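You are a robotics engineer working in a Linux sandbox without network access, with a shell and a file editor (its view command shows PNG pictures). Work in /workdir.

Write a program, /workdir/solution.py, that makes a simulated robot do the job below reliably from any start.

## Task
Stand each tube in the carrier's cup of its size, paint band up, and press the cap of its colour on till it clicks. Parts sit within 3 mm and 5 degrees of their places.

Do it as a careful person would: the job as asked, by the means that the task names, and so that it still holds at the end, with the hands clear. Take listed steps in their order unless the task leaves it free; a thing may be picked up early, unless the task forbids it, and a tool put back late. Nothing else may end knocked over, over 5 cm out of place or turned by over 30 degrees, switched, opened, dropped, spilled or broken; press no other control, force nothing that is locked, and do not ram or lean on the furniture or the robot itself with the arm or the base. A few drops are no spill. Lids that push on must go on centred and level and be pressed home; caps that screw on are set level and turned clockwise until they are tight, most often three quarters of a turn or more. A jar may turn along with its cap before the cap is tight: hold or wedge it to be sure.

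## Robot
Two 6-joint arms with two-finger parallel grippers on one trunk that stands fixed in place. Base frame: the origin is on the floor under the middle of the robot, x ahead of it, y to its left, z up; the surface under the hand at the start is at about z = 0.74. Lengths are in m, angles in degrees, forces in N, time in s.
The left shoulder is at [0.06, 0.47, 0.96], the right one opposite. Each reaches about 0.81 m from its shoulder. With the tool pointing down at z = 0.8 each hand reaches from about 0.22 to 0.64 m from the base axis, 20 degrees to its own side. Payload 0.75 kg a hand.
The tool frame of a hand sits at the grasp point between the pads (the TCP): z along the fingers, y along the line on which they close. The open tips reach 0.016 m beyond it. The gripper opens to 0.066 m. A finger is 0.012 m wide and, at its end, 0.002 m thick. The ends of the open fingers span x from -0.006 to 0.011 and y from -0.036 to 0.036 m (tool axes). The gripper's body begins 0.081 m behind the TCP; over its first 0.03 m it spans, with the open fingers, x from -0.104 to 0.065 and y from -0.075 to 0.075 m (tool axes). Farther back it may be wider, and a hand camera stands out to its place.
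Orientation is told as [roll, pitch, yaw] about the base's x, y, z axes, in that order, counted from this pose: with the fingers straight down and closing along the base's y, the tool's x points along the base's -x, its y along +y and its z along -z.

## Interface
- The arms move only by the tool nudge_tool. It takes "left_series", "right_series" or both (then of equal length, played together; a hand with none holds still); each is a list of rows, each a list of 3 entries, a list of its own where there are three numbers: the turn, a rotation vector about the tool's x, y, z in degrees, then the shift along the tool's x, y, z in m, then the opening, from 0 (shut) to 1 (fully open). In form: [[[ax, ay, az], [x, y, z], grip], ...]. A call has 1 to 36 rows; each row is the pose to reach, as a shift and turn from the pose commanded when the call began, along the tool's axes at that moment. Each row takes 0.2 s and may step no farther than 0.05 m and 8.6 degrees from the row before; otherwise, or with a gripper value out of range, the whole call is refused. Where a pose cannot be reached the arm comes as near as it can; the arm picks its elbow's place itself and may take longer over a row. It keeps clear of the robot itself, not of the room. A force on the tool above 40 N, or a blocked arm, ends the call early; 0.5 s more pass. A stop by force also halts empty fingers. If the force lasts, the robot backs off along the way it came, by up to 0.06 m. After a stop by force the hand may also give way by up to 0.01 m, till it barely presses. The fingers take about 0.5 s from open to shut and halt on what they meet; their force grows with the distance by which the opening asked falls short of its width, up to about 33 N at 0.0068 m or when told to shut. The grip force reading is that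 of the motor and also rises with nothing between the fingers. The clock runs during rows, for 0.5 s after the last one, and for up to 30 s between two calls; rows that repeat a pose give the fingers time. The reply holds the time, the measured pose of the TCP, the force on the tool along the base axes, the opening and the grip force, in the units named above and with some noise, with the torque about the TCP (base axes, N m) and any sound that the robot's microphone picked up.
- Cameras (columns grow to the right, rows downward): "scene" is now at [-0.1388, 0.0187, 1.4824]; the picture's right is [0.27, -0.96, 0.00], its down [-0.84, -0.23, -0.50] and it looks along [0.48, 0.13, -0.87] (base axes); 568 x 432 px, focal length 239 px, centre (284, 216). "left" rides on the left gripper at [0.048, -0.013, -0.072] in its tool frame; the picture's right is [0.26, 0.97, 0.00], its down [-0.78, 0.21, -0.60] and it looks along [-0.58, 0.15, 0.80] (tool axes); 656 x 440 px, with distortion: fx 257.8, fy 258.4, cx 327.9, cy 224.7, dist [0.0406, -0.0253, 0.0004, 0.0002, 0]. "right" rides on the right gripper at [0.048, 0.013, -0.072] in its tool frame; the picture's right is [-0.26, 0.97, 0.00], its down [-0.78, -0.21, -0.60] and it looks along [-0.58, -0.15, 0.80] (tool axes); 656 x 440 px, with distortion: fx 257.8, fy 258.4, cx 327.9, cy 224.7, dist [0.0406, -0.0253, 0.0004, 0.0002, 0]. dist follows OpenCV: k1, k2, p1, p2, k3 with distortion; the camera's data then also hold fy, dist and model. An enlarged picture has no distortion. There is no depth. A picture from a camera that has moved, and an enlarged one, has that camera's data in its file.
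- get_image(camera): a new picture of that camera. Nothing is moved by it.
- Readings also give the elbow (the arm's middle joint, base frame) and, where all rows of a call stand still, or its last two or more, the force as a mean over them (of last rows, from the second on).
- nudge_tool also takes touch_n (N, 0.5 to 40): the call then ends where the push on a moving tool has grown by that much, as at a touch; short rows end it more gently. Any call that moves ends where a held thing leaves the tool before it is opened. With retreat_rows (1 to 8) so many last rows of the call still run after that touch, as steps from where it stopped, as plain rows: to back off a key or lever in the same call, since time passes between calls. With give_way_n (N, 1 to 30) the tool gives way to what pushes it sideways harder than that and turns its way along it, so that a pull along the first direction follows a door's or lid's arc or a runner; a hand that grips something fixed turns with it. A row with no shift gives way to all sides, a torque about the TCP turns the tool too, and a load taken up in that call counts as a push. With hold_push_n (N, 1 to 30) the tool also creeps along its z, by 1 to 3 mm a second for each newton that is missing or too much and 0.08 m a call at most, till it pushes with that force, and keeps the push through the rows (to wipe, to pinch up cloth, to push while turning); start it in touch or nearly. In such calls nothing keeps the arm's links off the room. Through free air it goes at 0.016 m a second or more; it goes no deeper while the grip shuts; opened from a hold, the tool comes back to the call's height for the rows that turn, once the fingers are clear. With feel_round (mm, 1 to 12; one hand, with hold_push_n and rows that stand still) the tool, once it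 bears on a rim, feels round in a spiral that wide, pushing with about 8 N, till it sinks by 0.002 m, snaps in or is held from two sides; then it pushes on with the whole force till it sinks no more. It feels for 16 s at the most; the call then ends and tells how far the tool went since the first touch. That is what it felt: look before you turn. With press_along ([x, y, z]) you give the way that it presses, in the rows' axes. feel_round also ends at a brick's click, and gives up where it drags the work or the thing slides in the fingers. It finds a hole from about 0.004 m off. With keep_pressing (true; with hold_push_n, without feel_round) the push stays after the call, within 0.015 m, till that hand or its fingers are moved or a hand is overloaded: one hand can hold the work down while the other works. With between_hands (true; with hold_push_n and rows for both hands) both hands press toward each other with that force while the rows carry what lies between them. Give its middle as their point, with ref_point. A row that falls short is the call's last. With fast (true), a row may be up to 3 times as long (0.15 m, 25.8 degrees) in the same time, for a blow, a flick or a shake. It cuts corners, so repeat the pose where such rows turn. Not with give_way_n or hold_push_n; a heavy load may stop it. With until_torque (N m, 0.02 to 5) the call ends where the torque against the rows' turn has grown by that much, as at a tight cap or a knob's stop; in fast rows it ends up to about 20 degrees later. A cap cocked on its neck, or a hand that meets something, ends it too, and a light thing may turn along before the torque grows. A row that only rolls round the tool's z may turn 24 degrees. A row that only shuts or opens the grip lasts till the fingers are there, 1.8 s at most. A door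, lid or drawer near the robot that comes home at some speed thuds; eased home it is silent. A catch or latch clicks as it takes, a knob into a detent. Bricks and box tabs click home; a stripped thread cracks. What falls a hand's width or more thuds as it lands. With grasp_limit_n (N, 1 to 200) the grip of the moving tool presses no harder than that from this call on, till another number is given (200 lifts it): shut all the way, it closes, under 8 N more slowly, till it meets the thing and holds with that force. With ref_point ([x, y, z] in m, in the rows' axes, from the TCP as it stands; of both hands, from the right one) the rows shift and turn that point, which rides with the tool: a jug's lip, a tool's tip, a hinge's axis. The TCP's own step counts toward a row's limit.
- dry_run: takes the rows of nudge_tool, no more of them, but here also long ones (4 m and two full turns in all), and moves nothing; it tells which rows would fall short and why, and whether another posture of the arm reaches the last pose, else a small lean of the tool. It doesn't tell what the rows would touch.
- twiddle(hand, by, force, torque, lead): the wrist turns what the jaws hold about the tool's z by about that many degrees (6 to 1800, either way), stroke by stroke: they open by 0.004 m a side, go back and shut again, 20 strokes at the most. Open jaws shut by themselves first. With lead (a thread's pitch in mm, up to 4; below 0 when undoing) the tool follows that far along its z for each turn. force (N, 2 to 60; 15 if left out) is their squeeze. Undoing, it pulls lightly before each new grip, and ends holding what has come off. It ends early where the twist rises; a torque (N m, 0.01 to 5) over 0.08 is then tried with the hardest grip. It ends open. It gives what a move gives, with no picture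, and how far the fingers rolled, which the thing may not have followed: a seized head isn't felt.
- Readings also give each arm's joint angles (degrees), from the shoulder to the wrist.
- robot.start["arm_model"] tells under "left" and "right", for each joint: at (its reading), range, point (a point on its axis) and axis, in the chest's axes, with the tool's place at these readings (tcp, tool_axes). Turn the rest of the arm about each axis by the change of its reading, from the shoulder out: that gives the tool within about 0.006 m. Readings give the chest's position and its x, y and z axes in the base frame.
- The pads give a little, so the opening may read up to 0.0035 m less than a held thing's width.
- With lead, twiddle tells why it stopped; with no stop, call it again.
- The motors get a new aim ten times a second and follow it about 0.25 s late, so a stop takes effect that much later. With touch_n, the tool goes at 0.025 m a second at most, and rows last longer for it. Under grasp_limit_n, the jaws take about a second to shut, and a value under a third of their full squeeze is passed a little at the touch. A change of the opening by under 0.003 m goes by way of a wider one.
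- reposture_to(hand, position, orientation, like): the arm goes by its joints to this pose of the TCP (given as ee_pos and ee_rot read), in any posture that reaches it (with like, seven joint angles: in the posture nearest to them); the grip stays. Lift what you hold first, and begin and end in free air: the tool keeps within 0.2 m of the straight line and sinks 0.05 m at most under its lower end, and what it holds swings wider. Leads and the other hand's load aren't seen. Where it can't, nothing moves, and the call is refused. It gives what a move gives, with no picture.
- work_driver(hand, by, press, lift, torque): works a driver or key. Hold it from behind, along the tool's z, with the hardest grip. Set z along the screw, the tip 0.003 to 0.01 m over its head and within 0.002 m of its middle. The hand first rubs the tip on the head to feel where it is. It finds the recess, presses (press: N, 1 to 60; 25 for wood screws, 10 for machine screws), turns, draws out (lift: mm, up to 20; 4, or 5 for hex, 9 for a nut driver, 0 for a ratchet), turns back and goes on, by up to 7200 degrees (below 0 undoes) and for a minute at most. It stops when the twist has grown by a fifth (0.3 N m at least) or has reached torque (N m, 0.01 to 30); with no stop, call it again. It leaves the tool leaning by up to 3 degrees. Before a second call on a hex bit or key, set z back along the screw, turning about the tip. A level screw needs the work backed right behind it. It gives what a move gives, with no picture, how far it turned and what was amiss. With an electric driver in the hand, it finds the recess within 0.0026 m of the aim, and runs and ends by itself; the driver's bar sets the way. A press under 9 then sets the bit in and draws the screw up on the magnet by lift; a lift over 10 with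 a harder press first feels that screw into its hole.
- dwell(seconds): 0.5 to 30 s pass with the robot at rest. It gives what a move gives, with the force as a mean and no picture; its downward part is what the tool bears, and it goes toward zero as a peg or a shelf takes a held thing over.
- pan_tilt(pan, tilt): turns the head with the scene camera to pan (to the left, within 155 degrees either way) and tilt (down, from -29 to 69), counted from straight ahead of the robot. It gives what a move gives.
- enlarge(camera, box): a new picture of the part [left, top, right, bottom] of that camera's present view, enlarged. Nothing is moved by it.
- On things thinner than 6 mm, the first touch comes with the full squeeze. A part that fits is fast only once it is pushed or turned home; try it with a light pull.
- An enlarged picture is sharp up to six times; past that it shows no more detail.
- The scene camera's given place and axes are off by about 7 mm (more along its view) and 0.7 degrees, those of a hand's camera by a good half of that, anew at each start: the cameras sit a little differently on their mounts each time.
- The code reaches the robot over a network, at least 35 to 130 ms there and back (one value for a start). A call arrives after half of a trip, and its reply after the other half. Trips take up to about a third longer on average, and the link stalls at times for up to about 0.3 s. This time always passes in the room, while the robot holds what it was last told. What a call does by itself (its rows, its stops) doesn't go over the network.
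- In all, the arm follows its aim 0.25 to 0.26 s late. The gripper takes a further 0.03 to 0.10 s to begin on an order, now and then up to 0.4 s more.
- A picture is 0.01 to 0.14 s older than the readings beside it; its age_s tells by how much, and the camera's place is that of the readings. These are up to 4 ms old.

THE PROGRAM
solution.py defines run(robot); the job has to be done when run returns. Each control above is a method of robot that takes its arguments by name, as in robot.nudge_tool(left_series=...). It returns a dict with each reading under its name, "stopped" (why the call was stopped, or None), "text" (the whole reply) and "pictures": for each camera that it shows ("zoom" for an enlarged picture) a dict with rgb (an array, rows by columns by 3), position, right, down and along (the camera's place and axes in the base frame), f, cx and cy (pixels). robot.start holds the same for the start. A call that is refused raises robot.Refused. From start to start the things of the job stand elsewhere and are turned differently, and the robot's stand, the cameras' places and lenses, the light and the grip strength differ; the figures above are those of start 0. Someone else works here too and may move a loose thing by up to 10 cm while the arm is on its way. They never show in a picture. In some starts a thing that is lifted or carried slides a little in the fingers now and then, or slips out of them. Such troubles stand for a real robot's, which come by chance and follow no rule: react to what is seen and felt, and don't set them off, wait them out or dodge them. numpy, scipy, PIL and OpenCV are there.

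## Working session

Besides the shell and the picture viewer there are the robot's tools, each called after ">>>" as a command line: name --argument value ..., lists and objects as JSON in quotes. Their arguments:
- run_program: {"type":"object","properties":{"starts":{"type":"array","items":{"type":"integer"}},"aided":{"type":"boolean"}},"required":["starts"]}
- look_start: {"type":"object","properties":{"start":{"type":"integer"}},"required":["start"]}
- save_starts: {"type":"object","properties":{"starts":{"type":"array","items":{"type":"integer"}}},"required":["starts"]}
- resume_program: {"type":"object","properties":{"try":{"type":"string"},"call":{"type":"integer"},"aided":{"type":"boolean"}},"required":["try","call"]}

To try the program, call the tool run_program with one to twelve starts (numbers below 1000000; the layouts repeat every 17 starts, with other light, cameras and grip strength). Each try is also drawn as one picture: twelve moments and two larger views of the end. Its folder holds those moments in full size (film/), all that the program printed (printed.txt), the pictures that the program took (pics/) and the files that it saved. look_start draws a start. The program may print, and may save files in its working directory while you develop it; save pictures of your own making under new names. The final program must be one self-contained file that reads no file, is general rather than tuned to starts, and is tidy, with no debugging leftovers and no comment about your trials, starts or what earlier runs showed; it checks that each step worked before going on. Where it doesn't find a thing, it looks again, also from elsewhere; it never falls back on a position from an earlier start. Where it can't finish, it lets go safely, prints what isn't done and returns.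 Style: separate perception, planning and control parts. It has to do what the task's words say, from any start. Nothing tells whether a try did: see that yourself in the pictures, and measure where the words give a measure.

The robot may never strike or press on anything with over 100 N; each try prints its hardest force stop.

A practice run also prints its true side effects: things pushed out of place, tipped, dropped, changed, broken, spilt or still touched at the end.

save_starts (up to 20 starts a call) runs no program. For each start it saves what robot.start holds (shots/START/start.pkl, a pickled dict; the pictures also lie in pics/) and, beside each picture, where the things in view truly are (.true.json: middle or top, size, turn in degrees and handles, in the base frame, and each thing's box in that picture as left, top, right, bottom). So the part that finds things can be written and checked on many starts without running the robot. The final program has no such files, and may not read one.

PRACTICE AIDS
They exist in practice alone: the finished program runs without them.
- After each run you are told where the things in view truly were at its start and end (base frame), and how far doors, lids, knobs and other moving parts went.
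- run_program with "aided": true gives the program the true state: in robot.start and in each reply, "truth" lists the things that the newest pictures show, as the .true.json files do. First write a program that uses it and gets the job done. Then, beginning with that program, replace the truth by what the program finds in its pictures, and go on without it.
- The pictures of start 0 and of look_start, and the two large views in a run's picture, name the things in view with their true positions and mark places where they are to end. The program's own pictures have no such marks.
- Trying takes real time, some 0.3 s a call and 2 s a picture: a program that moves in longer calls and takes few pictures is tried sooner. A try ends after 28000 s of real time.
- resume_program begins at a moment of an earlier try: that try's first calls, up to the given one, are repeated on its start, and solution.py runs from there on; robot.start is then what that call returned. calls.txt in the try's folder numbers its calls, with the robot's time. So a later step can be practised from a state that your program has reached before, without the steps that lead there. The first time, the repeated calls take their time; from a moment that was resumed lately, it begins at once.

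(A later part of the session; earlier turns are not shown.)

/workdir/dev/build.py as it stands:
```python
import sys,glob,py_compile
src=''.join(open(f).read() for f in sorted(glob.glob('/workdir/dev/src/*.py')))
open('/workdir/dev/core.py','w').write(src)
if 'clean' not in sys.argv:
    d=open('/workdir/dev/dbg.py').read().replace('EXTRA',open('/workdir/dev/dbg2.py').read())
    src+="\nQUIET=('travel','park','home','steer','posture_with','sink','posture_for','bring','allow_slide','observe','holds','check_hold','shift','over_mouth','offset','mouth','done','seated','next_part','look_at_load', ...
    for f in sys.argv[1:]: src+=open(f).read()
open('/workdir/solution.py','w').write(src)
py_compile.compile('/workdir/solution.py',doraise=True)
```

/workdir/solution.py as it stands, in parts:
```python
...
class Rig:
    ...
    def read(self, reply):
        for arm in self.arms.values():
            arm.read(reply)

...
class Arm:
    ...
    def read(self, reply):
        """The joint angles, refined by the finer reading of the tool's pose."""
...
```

```bash
cd /workdir/dev; cat src/g_skills.py
```

```text
# --------------------------------------------------------------------------
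# Control: moves guided by sight
# --------------------------------------------------------------------------

class Skills:
    """Picking a part, passing it on, fitting it and letting it go."""

    SLIDE = spreads(0.5, 0.05, 0.5, 0.1, 0.8, 0.1)
    GRASP = spreads(1.5, 0.3, 1.5, 0.6, 2, 0.6)
    PLAY = spreads(0.5, 0.5, 0.3, 0.7, 0.7, 0)
    SNUG = spreads(0.2, 0.2, 0.7, 0.5, 0.5, 0)
    RUN_UP = 0.02
    HOVER_GAPS = (0.01, 0.004) + (0.003,) * 7
    ALIGNED = {Tube: 0.0009, Cap: 0.0005}
    TRIES = 4

    def __init__(self, rig, eyes, planner):
        self.rig, self.eyes, self.planner = rig, eyes, planner
        self.arms, self.belief, self.clicked = rig.arms, eyes.belief, set()

    # Moving

    def travel(self, side, posture):
        self.arms[side].travel(self.planner.route(side, posture))
        self.allow_slide(side, 4)

    def park(self, side):
        posture = self.planner.parked(side)
        if np.max(np.abs(posture - self.belief.true_joints(side))) > 6 * DEG:
            self.travel(side, posture)

    def posture_for(self, side, tool, near):
        posture = self.planner.follow(side, near, tool)
        if posture is None:
            raise Setback("the %s arm can't reach there" % side)
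        return posture

    def bring(self, side, tool):
        self.arms[side].step(self.posture_for(side, tool, self.belief.true_joints(side)))

    def shift(self, side, way):
        """Draw the hand along a straight way, as far as the arm reaches."""
        start, count = self.belief.pose(side), int(length(way) / 0.031) + 1
        for share in np.arange(1, count + 1) / count:
            posture = self.planner.follow(side, self.belief.true_joints(side),
                                          shifted(start, share * way))
            if posture is not None:
                self.arms[side].step(posture)

    def posture_with(self, side, part, goal):
        """The nearest posture that has the held part at a pose."""
        tool = turned_like(goal, self.belief.pose(part)) @ inverse(self.belief.local[part])
        return self.posture_for(side, tool, self.belief.true_joints(side))

    def steer(self, side, part, goal):
        self.arms[side].step(self.posture_with(side, part, goal))

    def allow_slide(self, side, scale=1):
        held = self.belief.held_by(side)
        if held:
            self.belief.doubt(held, scale ** 2 * self.SLIDE)

    def overlook(self, side, target):
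        """Take a hand to where it looks down on the target; false if it can't."""
        self.park(OTHER[side])
        posture = self.planner.overlooking(side, target)
        if posture is not None:
            self.travel(side, posture)
        return posture is not None

    def inspect(self, part):
        """Look at a part from close by, with the nearer hand."""
        place = self.belief.pose(part)[:3, 3]
        side = "left" if place[1] > 0 else "right"
        if self.overlook(side, place):
            self.eyes.study(side)

    # Gripping

    def holds(self, side, part):
        return -0.005 < self.arms[side].width - 2 * part.radius < 0.002

    def check_hold(self, side, part):
        if not self.holds(side, part):
            raise Setback("the %s hand doesn't hold the %s" % (side, part.name))

    def approach(self, part, stance, way_out):
        """Come into a stance against the way out, looking as the hand nears."""
        side, hand = stance.side, self.belief.chains[stance.side].pose(stance.q)

        def tool(distance):
            pose = turned_like(self.belief.pose(part), hand @ stance.grip)
            return shifted(pose @ inverse(stance.grip), distance * way_out)

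        self.travel(side, self.posture_for(side, tool(Planner.LIFT), stance.q))
        self.eyes.observe(side, [part])
        for distance in (0.038, 0.014, 0):
            if self.belief.pose(part)[:3, 2] @ (hand @ stance.grip)[:3, 2] < 0:
                raise Setback("the %s lies the other way round" % part.name)
            self.bring(side, tool(distance))
            if distance:
                self.eyes.keep_track(side, part)

    def grasp(self, part, stance, way_out):
        """Shut the fingers on a part, which then rides centred between them."""
        side = stance.side
        self.arms[side].set_fingers(opening_for(part))
        self.approach(part, stance, way_out)
        self.arms[side].set_fingers(0)
        self.check_hold(side, part)
        hand = self.belief.pose(side)
        local = inverse(hand) @ self.belief.pose(part)
        local = righted(local, unit(local[:3, 2] * (1, 0, 1)))
        local[1, 3] = 0
        self.belief.hang(part, side, hand @ local, self.GRASP)

    def look_at_load(self, side, part):
        self.check_hold(side, part)
        self.allow_slide(side, 2)
        self.eyes.observe(side, [part])

    def pick(self, part, stance):
        self.park(OTHER[stance.side])
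        try:
            self.grasp(part, stance, UP)
        except Setback:
            if part in self.eyes.missed:
                Survey(self.eyes, stance.side).search(part)
            raise
        self.shift(stance.side, Planner.LIFT * UP)
        self.look_at_load(stance.side, part)

    def pull(self, tube, stance, way):
        """Take a lying tube by its end and draw it along the table."""
        self.park(OTHER[stance.side])
        self.grasp(tube, stance, UP)
        self.shift(stance.side, way + 0.003 * UP)
        self.let_go(stance.side, tube, None, self.belief.pose(tube), spreads(5, 5, 3, 2, 2, 3))

    def hand_over(self, giver, tube, grip):
        taker = OTHER[giver]
        giving, taking = self.planner.meeting(tube, giver, self.belief.local[tube], grip)
        self.park(taker)
        self.travel(giver, giving.q)
        self.look_at_load(giver, tube)
        self.grasp(tube, taking, -self.belief.chains[taker].pose(taking.q)[:3, 2])
        self.arms[giver].set_fingers(opening_for(tube))
        self.shift(giver, -Planner.LIFT * self.belief.pose(giver)[:3, 2])
        self.look_at_load(taker, tube)

    def set_down(self, part, stance):
        side = stance.side
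        tool = self.belief.chains[side].pose(stance.q)
        rest = tool @ stance.grip
        self.park(OTHER[side])
        self.travel(side, self.posture_for(side, shifted(tool, Planner.LIFT * UP), stance.q))
        for height in (0.03, 0.008, 0.001):
            self.check_hold(side, part)
            self.eyes.look(side, [part])
            self.steer(side, part, shifted(rest, height * UP))
        self.let_go(side, part, None, rest, spreads(3, 3, 2, 0.5, 0.5, 2))

    def let_go(self, side, part, parent, pose, covariance):
        """Open, draw back and see that the part has stayed."""
        self.arms[side].set_fingers(opening_for(part))
        self.belief.hang(part, parent, pose, covariance)
        self.shift(side, Planner.LIFT * UP)
        self.eyes.observe(side, [part], ["scene"], box_around(pose[:3, 3], 0.07))

    def back_off(self, side):
        """After a setback: stop pushing, see what the hand holds and draw it clear."""
        arm, held = self.arms[side], self.belief.held_by(side)
        if arm.stopped:
            arm.relax()
        if held:
            arm.set_fingers(0)
            if not self.holds(side, held):
                self.belief.forget(held)
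            for camera in (side, "scene"):
                if self.belief.knows(held) and held in self.eyes.missed:
                    Survey(self.eyes, camera).search_hand(side, held)
        if not self.belief.held_by(side) and arm.opening == 0:
            arm.set_fingers(min(arm.width + 0.02, FULL_OPENING))
        if self.planner.travel_gap(side)(self.belief.true_joints(side)) < 0.015:
            hand = self.belief.pose(side)
            self.shift(side, Planner.LIFT * (-hand[:3, 2] if hand[2, 3] > TABLE + 0.22 else UP))

    # Fitting a tube into its cup or a cap onto its tube

    def over_mouth(self, part, gap):
        """The part's pose with its lower end so far above its mate's mouth."""
        return part.home(self.belief.layout()) @ pose_of((part.depth + gap) * UP)

    def offset(self, part):
        """How far the part's lower end is beside the mouth, and above it."""
        end = carry(inverse(self.over_mouth(part, 0)) @ self.belief.pose(part), -part.half * UP)
        return length(end[:2]), end[2] + part.half

    def mouth(self, part):
        return carry(self.over_mouth(part, 0), -part.half * UP)

    def take_places(self, part, stance):
        """Carry the part high over its home and call the other hand to watch.

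        Returns a function that looks at the part and its mate from all sides.
        """
        side, other = stance.side, OTHER[stance.side]
        self.park(other)
        self.travel(side, self.planner.waiting(part, stance))
        around = np.array([part.radius + 0.005, part.radius + 0.005, 0.02])
        post = self.planner.watching(other, box_around(self.mouth(part), around), stance.q)
        if post is not None:
            self.travel(other, post)
        helpers = ["scene"] if post is None else [other, "scene"]

        def watch(slide=1):
            self.check_hold(side, part)
            self.allow_slide(side, slide)
            focus = box_around(self.mouth(part), np.array([0.04, 0.04, 0.085]))
            self.eyes.observe(side, [part.mate, part], helpers, focus)

        return watch

    def hover(self, side, part, watch):
        """Come down, again and again, until the part hangs true just over the mouth."""
        def aligned(scale):
            beside, above = self.offset(part)
            return beside < scale * self.ALIGNED[type(part)] and above < 0.006

        for attempt, gap in enumerate(self.HOVER_GAPS):
            self.arms[side].run_up(*(self.posture_with(side, part, self.over_mouth(part, height))
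                                     for height in (gap + self.RUN_UP, gap)))
            if attempt == 0 or aligned(1 + attempt / 10):
                watch()
                if aligned(1.2 + attempt / 10):
                    return True
        return False

    def sink(self, side, part, gap):
        """Lower the part along its mate's axis, with no correction sideways."""
        axis = self.belief.pose(part.mate)[:3, 2]
        arm, start, drop = self.arms[side], self.belief.pose(side), self.offset(part)[1] - gap
        origin, count = self.belief.true_joints(side), int(abs(drop) / 0.012) + 1
        before = origin
        for share in np.arange(1, count + 1) / count:
            posture = self.posture_for(side, shifted(start, -share * drop * axis), origin)
            arm.go_on(posture - before)
            before = posture

    def enter(self, side, part, watch):
        """Lower the part into or over its mate; false if it doesn't follow."""
        for _ in range(2):
            self.sink(side, part, -0.006)
            watch(slide=3)
            beside, above = self.offset(part)
            if beside > 0.0025 or above > 0:
                return False
            if above < -0.003:
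                self.sink(side, part, 0.002 - part.depth)
                watch(slide=3)
                break
        return self.offset(part)[1] < 0.007 - part.depth

    def mate(self, part, stance):
        side, watch = stance.side, self.take_places(part, stance)
        watch()
        clicks = self.rig.clicks
        for gap in np.arange(self.offset(part)[1] - 0.025, 0.04, -0.025):
            self.steer(side, part, self.over_mouth(part, gap))
        for _ in range(self.TRIES):
            if self.hover(side, part, watch) and self.enter(side, part, watch):
                return
            if self.rig.clicks > clicks:
                return
            self.shift(side, (0.02 - self.offset(part)[1]) * UP)
            watch(slide=3)
        raise Setback("the %s won't go home" % part.name)

    def stand(self, tube, stance):
        self.mate(tube, stance)
        self.let_go(stance.side, tube, tube.mate, tube.home(self.belief.layout()), self.PLAY)

    def press(self, side, cap, forces, clicks):
        """Press ever harder until a click has been heard since the count given."""
        for force in forces:
            if self.rig.clicks == clicks:
                self.arms[side].press_down(force)
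        if self.rig.clicks > clicks:
            self.clicked.add(cap)
        self.arms[side].relax()
        self.belief.doubt(cap.mate, self.PLAY)

    def press_on(self, cap, stance):
        clicks = self.rig.clicks
        self.clicked.discard(cap)
        self.mate(cap, stance)
        self.eyes.either_way.discard(cap)
        self.press(stance.side, cap, (12, 16, 20), clicks)
        self.let_go(stance.side, cap, cap.mate, cap.home(self.belief.layout()), self.SNUG)

    def push_home(self, cap, stance):
        """Press with the shut fingertips on a cap that sits on its tube."""
        side = stance.side
        self.park(OTHER[side])
        self.arms[side].set_fingers(0)
        self.approach(cap, stance, UP)
        self.press(side, cap, (10, 18, 26, 30), self.rig.clicks)
        self.belief.hang(cap, cap.mate, cap.home(self.belief.layout()), self.SNUG)
        self.shift(side, Planner.LIFT * UP)
        if cap not in self.clicked:
            raise Setback("the %s didn't click" % cap.name)
```

```bash
cd /workdir/dev; python3 build.py clean; cp /workdir/solution.py clean_v4.py; wc /workdir/solution.py; awk 'length>100' /workdir/solution.py | wc -l; python3 -m pyflakes /workdir/solution.py 2>&1 | head; grep -n -i -E "truth|open\(|pickle|debug|trial|\bstart [0-9]" /workdir/solution.py | head; python3 - <<'E'
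import ast,re,collections
src=open('/workdir/solution.py').read()
t=ast.parse(src)
names=set()
for n in ast.walk(t):
    if isinstance(n,(ast.FunctionDef,ast.ClassDef)): names.add(n.name)
    if isinstance(n,ast.Name) and isinstance(n.ctx,ast.Store): names.add(n.id)
    if isinstance(n,ast.Attribute) and isinstance(n.ctx,ast.Store): names.add(n.attr)
for n in sorted(names):
    if len(re.findall(r'\b'+re.escape(n)+r'\b',src))<2: print('unused',n)
E
```

```text
  2401  12119 108266 /workdir/solution.py
0
python3.13: No module named pyflakes
```

>>> run_program --starts '[217,218,219,220,221,222,223,224,225,226,227,228]' --aided false

```text
start 217: the program ran to its end; ended at 631 s after 693 calls; force stops 0; side effects: none; picture: runs/050_start217/film.png
truly, at the start (base frame, m): tube carrier middle [0.515, 0.009, 0.763], turned -9.0 degrees; yellow banded tube middle [0.49, 0.392, 0.766], turned -90.0 degrees; red banded tube middle [0.49, 0.264, 0.77], turned -90.0 degrees; blue banded tube middle [0.49, 0.456, 0.773], turned -90.0 degrees; green banded tube middle [0.49, 0.328, 0.777], turned -90.0 degrees; end cap middle [0.619, -0.122, 0.75], turned 39.0 degrees; end cap middle [0.518, -0.171, 0.75], turned -17.0 degrees; end cap middle [0.391, -0.127, 0.75], turned 174.0 degrees; end cap middle [0.558, -0.261, 0.75], turned -15.0 degrees
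truly, at the end (base frame, m): tube carrier middle [0.516, 0.009, 0.763], turned -9.0 degrees; yellow banded tube middle [0.413, 0.031, 0.813], turned 41.0 degrees; red banded tube middle [0.477, 0.021, 0.813], turned -133.0 degrees; blue banded tube middle [0.546, 0.01, 0.813], turned -139.0 degrees; green banded tube middle [0.621, -0.001, 0.813], turned -147.0 degrees; end cap middle [0.413, 0.031, 0.871], turned 60.0 degrees; end cap middle [0.477, 0.021, 0.871], turned 35.0 degrees; end cap middle [0.546, 0.01, 0.871], turned -84.0 degrees; end cap middle [0.621, -0.001, 0.871], turned -73.0 degrees
All tubes stand and all caps clicked.

start 218: the program ran to its end; ended at 639 s after 743 calls; force stops 0; side effects: none; picture: runs/050_start218/film.png
truly, at the start (base frame, m): tube carrier middle [0.492, -0.067, 0.763], turned 136.0 degrees; yellow banded tube middle [0.39, 0.242, 0.766], turned -90.0 degrees; red banded tube middle [0.39, 0.114, 0.77], turned -90.0 degrees; blue banded tube middle [0.39, 0.306, 0.773], turned -90.0 degrees; green banded tube middle [0.39, 0.178, 0.777], turned -90.0 degrees; end cap middle [0.309, -0.191, 0.75], turned 12.0 degrees; end cap middle [0.305, -0.1, 0.75], turned 112.0 degrees; end cap middle [0.416, -0.297, 0.75], turned 176.0 degrees; end cap middle [0.494, -0.255, 0.75], turned -7.0 degrees
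truly, at the end (base frame, m): tube carrier middle [0.492, -0.067, 0.763], turned 136.0 degrees; yellow banded tube middle [0.563, -0.144, 0.813], turned -32.0 degrees; red banded tube middle [0.516, -0.099, 0.813], turned -166.0 degrees; blue banded tube middle [0.466, -0.051, 0.813], turned -104.0 degrees; green banded tube middle [0.412, 0.001, 0.813], turned -134.0 degrees; end cap middle [0.563, -0.144, 0.871], turned 148.0 degrees; end cap middle [0.516, -0.099, 0.871], turned -71.0 degrees; end cap middle [0.466, -0.051, 0.871], turned -38.0 degrees; end cap middle [0.412, 0.001, 0.871], turned -120.0 degrees
All tubes stand and all caps clicked.

start 219: the program ran to its end; ended at 782 s after 845 calls; force stops 0; side effects: none; picture: runs/050_start219/film.png
truly, at the start (base frame, m): tube carrier middle [0.571, 0.064, 0.763], turned -124.0 degrees; yellow banded tube middle [0.49, 0.392, 0.766], turned -90.0 degrees; red banded tube middle [0.49, 0.264, 0.77], turned -90.0 degrees; blue banded tube middle [0.49, 0.456, 0.773], turned -90.0 degrees; green banded tube middle [0.49, 0.328, 0.777], turned -90.0 degrees; end cap middle [0.57, -0.153, 0.75], turned -156.0 degrees; end cap middle [0.493, -0.247, 0.75], turned -53.0 degrees; end cap middle [0.39, -0.043, 0.75], turned 8.0 degrees; end cap middle [0.49, -0.416, 0.75], turned -137.0 degrees
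truly, at the end (base frame, m): tube carrier middle [0.571, 0.064, 0.763], turned -124.0 degrees; yellow banded tube middle [0.635, 0.147, 0.813], turned 55.0 degrees; red banded tube middle [0.598, 0.094, 0.813], turned -125.0 degrees; blue banded tube middle [0.559, 0.036, 0.813], turned -137.0 degrees; green banded tube middle [0.517, -0.026, 0.813], turned -116.0 degrees; end cap middle [0.635, 0.147, 0.871], turned 156.0 degrees; end cap middle [0.598, 0.094, 0.871], turned 21.0 degrees; end cap middle [0.559, 0.036, 0.871], turned 61.0 degrees; end cap middle [0.517, -0.026, 0.871], turned 58.0 degrees
All tubes stand and all caps clicked.

start 220: the program ran to its end; ended at 768 s after 803 calls; force stops 0; side effects: none; picture: runs/050_start220/film.png
truly, at the start (base frame, m): tube carrier middle [0.601, -0.112, 0.763], turned 142.0 degrees; yellow banded tube middle [0.44, 0.242, 0.766], turned -90.0 degrees; red banded tube middle [0.44, 0.114, 0.77], turned -90.0 degrees; blue banded tube middle [0.44, 0.306, 0.773], turned -90.0 degrees; green banded tube middle [0.44, 0.178, 0.777], turned -90.0 degrees; end cap middle [0.415, -0.404, 0.75], turned -38.0 degrees; end cap middle [0.457, -0.327, 0.75], turned -70.0 degrees; end cap middle [0.414, -0.178, 0.75], turned -160.0 degrees; end cap middle [0.373, 0.006, 0.75], turned 9.0 degrees
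truly, at the end (base frame, m): tube carrier middle [0.602, -0.111, 0.763], turned 142.0 degrees; yellow banded tube middle [0.681, -0.181, 0.813], turned -27.0 degrees; red banded tube middle [0.629, -0.141, 0.813], turned 132.0 degrees; blue banded tube middle [0.574, -0.098, 0.813], turned 150.0 degrees; green banded tube middle [0.515, -0.052, 0.813], turned -159.0 degrees; end cap middle [0.681, -0.181, 0.871], turned -167.0 degrees; end cap middle [0.629, -0.141, 0.871], turned 151.0 degrees; end cap middle [0.574, -0.098, 0.871], turned -39.0 degrees; end cap middle [0.515, -0.052, 0.871], turned 1.0 degrees
All tubes stand and all caps clicked.

start 221: the program ran to its end; ended at 659 s after 689 calls; force stops 0; side effects: none; picture: runs/050_start221/film.png
truly, at the start (base frame, m): tube carrier middle [0.391, 0.06, 0.763], turned -93.0 degrees; yellow banded tube middle [0.34, 0.392, 0.766], turned -90.0 degrees; red banded tube middle [0.34, 0.264, 0.77], turned -90.0 degrees; blue banded tube middle [0.34, 0.456, 0.773], turned -90.0 degrees; green banded tube middle [0.34, 0.328, 0.777], turned -90.0 degrees; end cap middle [0.335, -0.129, 0.75], turned 92.0 degrees; end cap middle [0.383, -0.328, 0.75], turned 136.0 degrees; end cap middle [0.283, -0.054, 0.75], turned -11.0 degrees; end cap middle [0.533, -0.067, 0.75], turned 142.0 degrees
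truly, at the end (base frame, m): tube carrier middle [0.391, 0.061, 0.763], turned -93.0 degrees; yellow banded tube middle [0.403, 0.165, 0.813], turned 37.0 degrees; red banded tube middle [0.399, 0.1, 0.813], turned -144.0 degrees; blue banded tube middle [0.395, 0.03, 0.813], turned -144.0 degrees; green banded tube middle [0.392, -0.045, 0.813], turned -143.0 degrees; end cap middle [0.403, 0.165, 0.871], turned -11.0 degrees; end cap middle [0.399, 0.1, 0.871], turned 43.0 degrees; end cap middle [0.395, 0.03, 0.871], turned -34.0 degrees; end cap middle [0.392, -0.045, 0.871], turned 159.0 degrees
All tubes stand and all caps clicked.

start 222: the program ran to its end; ended at 660 s after 733 calls; force stops 0; side effects: none; picture: runs/050_start222/film.png
truly, at the start (base frame, m): tube carrier middle [0.524, 0.045, 0.763], turned 9.0 degrees; yellow banded tube middle [0.49, 0.392, 0.766], turned -90.0 degrees; red banded tube middle [0.49, 0.264, 0.77], turned -90.0 degrees; blue banded tube middle [0.49, 0.456, 0.773], turned -90.0 degrees; green banded tube middle [0.49, 0.328, 0.777], turned -90.0 degrees; end cap middle [0.513, -0.096, 0.75], turned -36.0 degrees; end cap middle [0.433, -0.069, 0.75], turned -14.0 degrees; end cap middle [0.423, -0.214, 0.75], turned 63.0 degrees; end cap middle [0.39, -0.149, 0.75], turned -85.0 degrees
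truly, at the end (base frame, m): tube carrier middle [0.525, 0.045, 0.763], turned 9.0 degrees; yellow banded tube middle [0.42, 0.035, 0.813], turned 36.0 degrees; red banded tube middle [0.484, 0.045, 0.813], turned -135.0 degrees; blue banded tube middle [0.553, 0.055, 0.813], turned -131.0 degrees; green banded tube middle [0.627, 0.067, 0.813], turned -141.0 degrees; end cap middle [0.42, 0.035, 0.871], turned 2.0 degrees; end cap middle [0.484, 0.045, 0.871], turned -34.0 degrees; end cap middle [0.553, 0.055, 0.871], turned 73.0 degrees; end cap middle [0.627, 0.067, 0.871], turned -66.0 degrees
Setback: the red cap isn't seen where it was
All tubes stand and all caps clicked.

start 223: the program ran to its end; ended at 735 s after 826 calls; force stops 0; side effects: none; picture: runs/050_start223/film.png
truly, at the start (base frame, m): tube carrier middle [0.548, 0.013, 0.763], turned -176.0 degrees; yellow banded tube middle [0.34, 0.342, 0.766], turned -90.0 degrees; red banded tube middle [0.34, 0.214, 0.77], turned -90.0 degrees; blue banded tube middle [0.34, 0.406, 0.773], turned -90.0 degrees; green banded tube middle [0.34, 0.278, 0.777], turned -90.0 degrees; end cap middle [0.345, -0.178, 0.75], turned 99.0 degrees; end cap middle [0.342, -0.117, 0.75], turned -44.0 degrees; end cap middle [0.29, -0.419, 0.75], turned 140.0 degrees; end cap middle [0.363, -0.292, 0.75], turned 124.0 degrees
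truly, at the end (base frame, m): tube carrier middle [0.548, 0.013, 0.763], turned -176.0 degrees; yellow banded tube middle [0.653, 0.015, 0.813], turned 48.0 degrees; red banded tube middle [0.588, 0.01, 0.813], turned -146.0 degrees; blue banded tube middle [0.518, 0.005, 0.813], turned -135.0 degrees; green banded tube middle [0.443, -0.001, 0.813], turned -136.0 degrees; end cap middle [0.653, 0.015, 0.871], turned -67.0 degrees; end cap middle [0.588, 0.01, 0.871], turned -51.0 degrees; end cap middle [0.518, 0.005, 0.871], turned -65.0 degrees; end cap middle [0.443, -0.001, 0.871], turned -11.0 degrees
Setback: the yellow tube isn't seen where it was
All tubes stand and all caps clicked.

start 224: the program ran to its end; ended at 693 s after 735 calls; force stops 0; side effects: none; picture: runs/050_start224/film.png
truly, at the start (base frame, m): tube carrier middle [0.534, -0.013, 0.763], turned -177.0 degrees; yellow banded tube middle [0.39, 0.342, 0.766], turned -90.0 degrees; red banded tube middle [0.39, 0.214, 0.77], turned -90.0 degrees; blue banded tube middle [0.39, 0.406, 0.773], turned -90.0 degrees; green banded tube middle [0.39, 0.278, 0.777], turned -90.0 degrees; end cap middle [0.365, -0.272, 0.75], turned 3.0 degrees; end cap middle [0.325, 0.089, 0.75], turned 157.0 degrees; end cap middle [0.438, -0.216, 0.75], turned 90.0 degrees; end cap middle [0.468, -0.288, 0.75], turned -145.0 degrees
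truly, at the end (base frame, m): tube carrier middle [0.535, -0.013, 0.763], turned -177.0 degrees; yellow banded tube middle [0.639, -0.013, 0.813], turned -19.0 degrees; red banded tube middle [0.574, -0.017, 0.813], turned -149.0 degrees; blue banded tube middle [0.505, -0.021, 0.813], turned -137.0 degrees; green banded tube middle [0.43, -0.025, 0.813], turned -147.0 degrees; end cap middle [0.639, -0.013, 0.871], turned 5.0 degrees; end cap middle [0.574, -0.017, 0.871], turned -180.0 degrees; end cap middle [0.505, -0.021, 0.871], turned -126.0 degrees; end cap middle [0.43, -0.025, 0.871], turned 97.0 degrees
All tubes stand and all caps clicked.

start 225: the program ran to its end; ended at 715 s after 820 calls; force stops 0; side effects: none; picture: runs/050_start225/film.png
truly, at the start (base frame, m): tube carrier middle [0.634, -0.173, 0.763], turned 30.0 degrees; yellow banded tube middle [0.44, 0.292, 0.766], turned -90.0 degrees; red banded tube middle [0.44, 0.164, 0.77], turned -90.0 degrees; blue banded tube middle [0.44, 0.356, 0.773], turned -90.0 degrees; green banded tube middle [0.44, 0.228, 0.777], turned -90.0 degrees; end cap middle [0.685, -0.387, 0.75], turned -52.0 degrees; end cap middle [0.305, -0.207, 0.75], turned 16.0 degrees; end cap middle [0.503, -0.446, 0.75], turned 113.0 degrees; end cap middle [0.366, -0.061, 0.75], turned -9.0 degrees
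truly, at the end (base frame, m): tube carrier middle [0.634, -0.172, 0.763], turned 30.0 degrees; yellow banded tube middle [0.539, -0.219, 0.813], turned -38.0 degrees; red banded tube middle [0.596, -0.187, 0.813], turned 144.0 degrees; blue banded tube middle [0.657, -0.152, 0.813], turned 163.0 degrees; green banded tube middle [0.722, -0.115, 0.813], turned 131.0 degrees; end cap middle [0.539, -0.219, 0.871], turned -30.0 degrees; end cap middle [0.596, -0.187, 0.871], turned -154.0 degrees; end cap middle [0.657, -0.152, 0.871], turned 23.0 degrees; end cap middle [0.722, -0.115, 0.871], turned -28.0 degrees
All tubes stand and all caps clicked.

start 226: the program ran to its end; ended at 685 s after 787 calls; force stops 0; side effects: none; picture: runs/050_start226/film.png
truly, at the start (base frame, m): tube carrier middle [0.502, 0.023, 0.763], turned -31.0 degrees; yellow banded tube middle [0.34, 0.392, 0.766], turned -90.0 degrees; red banded tube middle [0.34, 0.264, 0.77], turned -90.0 degrees; blue banded tube middle [0.34, 0.456, 0.773], turned -90.0 degrees; green banded tube middle [0.34, 0.328, 0.777], turned -90.0 degrees; end cap middle [0.453, -0.182, 0.75], turned -70.0 degrees; end cap middle [0.279, -0.193, 0.75], turned -157.0 degrees; end cap middle [0.268, -0.126, 0.75], turned 115.0 degrees; end cap middle [0.304, -0.036, 0.75], turned -22.0 degrees
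truly, at the end (base frame, m): tube carrier middle [0.503, 0.023, 0.763], turned -31.0 degrees; yellow banded tube middle [0.416, 0.082, 0.813], turned 139.0 degrees; red banded tube middle [0.472, 0.049, 0.813], turned -162.0 degrees; blue banded tube middle [0.531, 0.013, 0.813], turned -163.0 degrees; green banded tube middle [0.596, -0.026, 0.813], turned -152.0 degrees; end cap middle [0.416, 0.082, 0.871], turned 39.0 degrees; end cap middle [0.472, 0.049, 0.871], turned 41.0 degrees; end cap middle [0.531, 0.013, 0.871], turned -178.0 degrees; end cap middle [0.596, -0.026, 0.871], turned -144.0 degrees
Setback: the left arm was stopped: stopped (left hand): the held thing left the tool; the commanded pose is now the measured one
All tubes stand and all caps clicked.

start 227: the program ran to its end; ended at 629 s after 720 calls; force stops 0; side effects: none; picture: runs/050_start227/film.png
truly, at the start (base frame, m): tube carrier middle [0.414, 0.067, 0.763], turned -35.0 degrees; yellow banded tube middle [0.39, 0.342, 0.766], turned -90.0 degrees; red banded tube middle [0.39, 0.214, 0.77], turned -90.0 degrees; blue banded tube middle [0.39, 0.406, 0.773], turned -90.0 degrees; green banded tube middle [0.39, 0.278, 0.777], turned -90.0 degrees; end cap middle [0.271, -0.179, 0.75], turned 100.0 degrees; end cap middle [0.346, -0.147, 0.75], turned -27.0 degrees; end cap middle [0.428, -0.382, 0.75], turned 158.0 degrees; end cap middle [0.329, -0.306, 0.75], turned -39.0 degrees
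truly, at the end (base frame, m): tube carrier middle [0.414, 0.067, 0.763], turned -35.0 degrees; yellow banded tube middle [0.331, 0.132, 0.813], turned 31.0 degrees; red banded tube middle [0.384, 0.095, 0.813], turned -105.0 degrees; blue banded tube middle [0.441, 0.054, 0.813], turned -168.0 degrees; green banded tube middle [0.502, 0.011, 0.813], turned 166.0 degrees; end cap middle [0.331, 0.132, 0.871], turned -46.0 degrees; end cap middle [0.384, 0.095, 0.871], turned -175.0 degrees; end cap middle [0.441, 0.054, 0.871], turned 51.0 degrees; end cap middle [0.502, 0.011, 0.871], turned -6.0 degrees
All tubes stand and all caps clicked.

start 228: the program ran to its end; ended at 632 s after 711 calls; force stops 0; side effects: none; picture: runs/050_start228/film.png
truly, at the start (base frame, m): tube carrier middle [0.496, -0.014, 0.763], turned 178.0 degrees; yellow banded tube middle [0.39, 0.292, 0.766], turned -90.0 degrees; red banded tube middle [0.39, 0.164, 0.77], turned -90.0 degrees; blue banded tube middle [0.39, 0.356, 0.773], turned -90.0 degrees; green banded tube middle [0.39, 0.228, 0.777], turned -90.0 degrees; end cap middle [0.509, -0.113, 0.75], turned -153.0 degrees; end cap middle [0.463, -0.196, 0.75], turned 102.0 degrees; end cap middle [0.458, -0.294, 0.75], turned 28.0 degrees; end cap middle [0.571, -0.219, 0.75], turned -45.0 degrees
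truly, at the end (base frame, m): tube carrier middle [0.496, -0.014, 0.763], turned 178.0 degrees; yellow banded tube middle [0.601, -0.023, 0.813], turned 46.0 degrees; red banded tube middle [0.536, -0.021, 0.813], turned -141.0 degrees; blue banded tube middle [0.466, -0.019, 0.813], turned -141.0 degrees; green banded tube middle [0.391, -0.017, 0.813], turned -142.0 degrees; end cap middle [0.601, -0.023, 0.871], turned -116.0 degrees; end cap middle [0.536, -0.021, 0.871], turned -140.0 degrees; end cap middle [0.466, -0.019, 0.871], turned -153.0 degrees; end cap middle [0.391, -0.017, 0.871], turned 13.0 degrees
All tubes stand and all caps clicked.
```

```bash
cd /workdir/dev; cat ends.py; python3 ends.py 050; ls ../runs/050_start226; cmp clean_v4.py ../solution.py && echo same
```

```text
"""montage of the last close-up of the carrier in each try"""
import sys,glob,json,numpy as np
from PIL import Image,ImageDraw
runs=sorted(glob.glob('/workdir/runs/%s*'%sys.argv[1])); M=Image.new('RGB',(4*426,((len(runs)+3)//4)*324))
for i,r in enumerate(runs):
    fs=sorted(glob.glob(r+'/pics/*.png'),key=lambda f:int(f.split('/')[-1].split('_')[0]))
    k=max(j for j,f in enumerate(fs) if f.endswith('scene.png'))
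    im=Image.open(fs[k+1]).convert('RGB').resize((426,324),Image.LANCZOS); ImageDraw.Draw(im).text((4,4),r.split('/')[-1],fill=(255,255,0))
    M.paste(im,(i%4*426,i//4*324))
M.save('/workdir/dev/ends.png')
calls.txt
film
film.png
pics
printed.txt
solution.py
same
```

View /workdir/dev/ends.png

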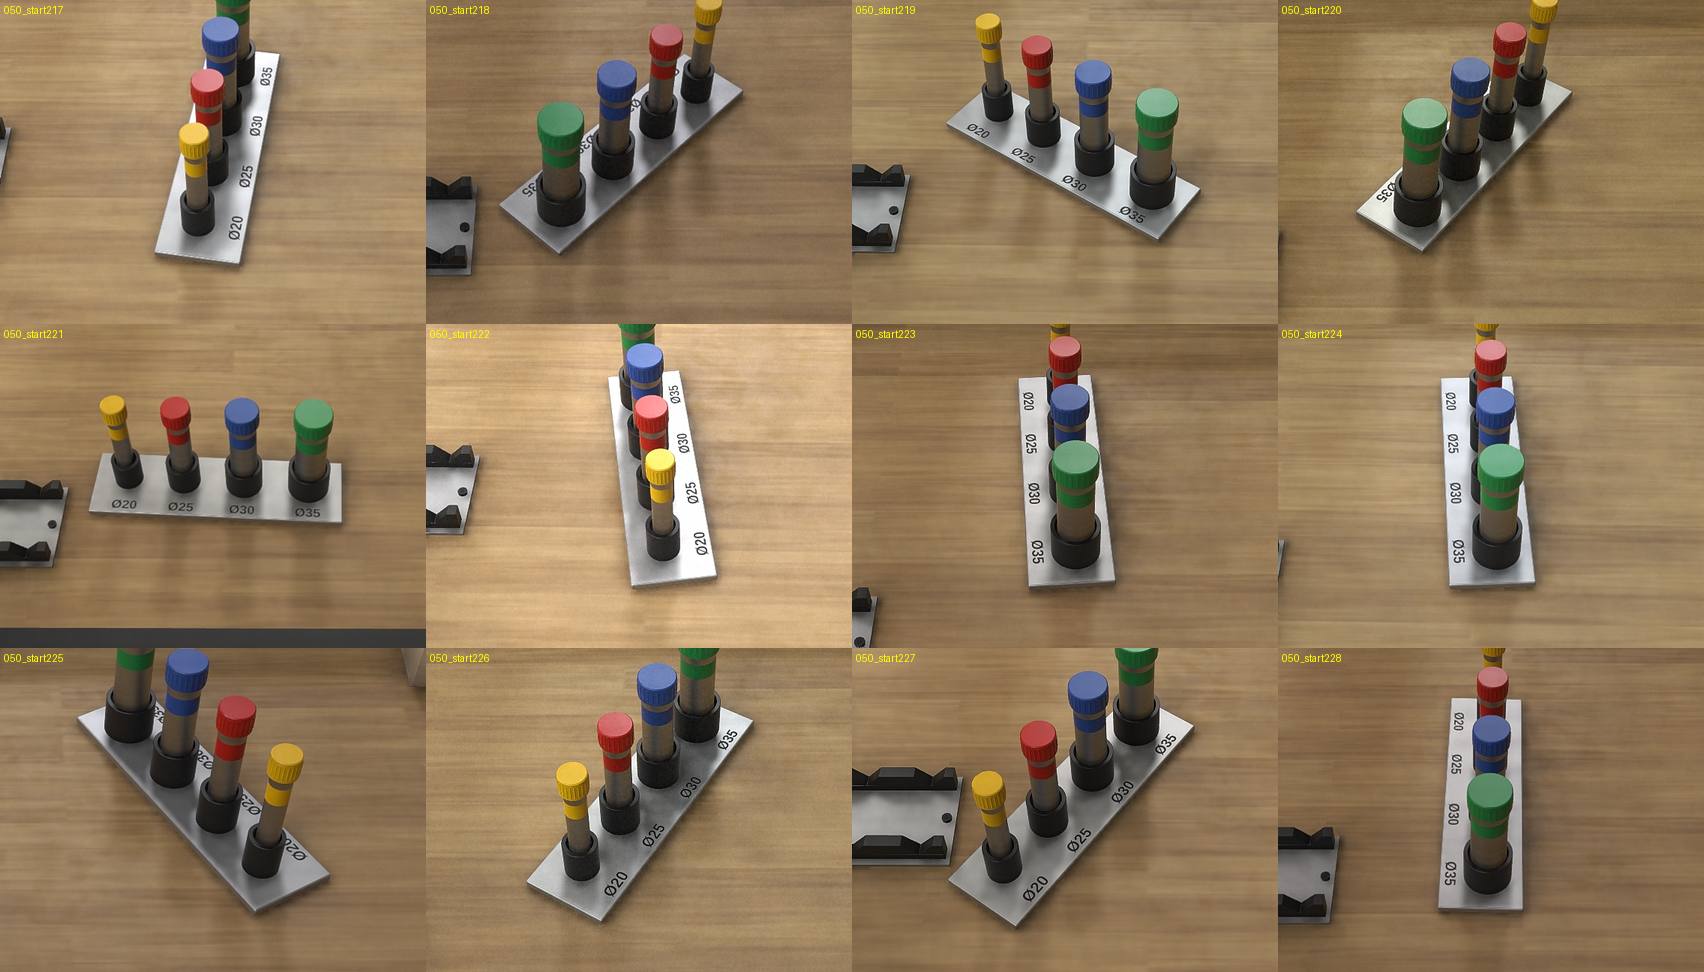

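```bash
cd /workdir/runs; for r in 050_start222 050_start223 050_start226; do echo == $r; cat $r/printed.txt; grep -n -i -E "stop|thud|left the" $r/calls.txt | head -5; grep -n pan_tilt $r/calls.txt | cut -c1-120; done; head -5 050_start226/calls.txt | cut -c1-300
```

```text
== 050_start222
Setback: the red cap isn't seen where it was
All tubes stand and all caps clicked.
7:7 8.4 s pan_tilt
486:486 449.6 s pan_tilt
728:728 658.5 s pan_tilt
== 050_start223
Setback: the yellow tube isn't seen where it was
All tubes stand and all caps clicked.
8:8 9.5 s pan_tilt
129:129 132.6 s pan_tilt
822:822 733.0 s pan_tilt
== 050_start226
Setback: the left arm was stopped: stopped (left hand): the held thing left the tool; the commanded pose is now the measured one
All tubes stand and all caps clicked.
8:8 9.2 s pan_tilt
626:626 552.8 s pan_tilt
782:782 683.3 s pan_tilt
1 1.2 s reposture_to
2 2.3 s reposture_to
3 3.4 s reposture_to
4 4.6 s reposture_to
5 5.8 s reposture_to
```

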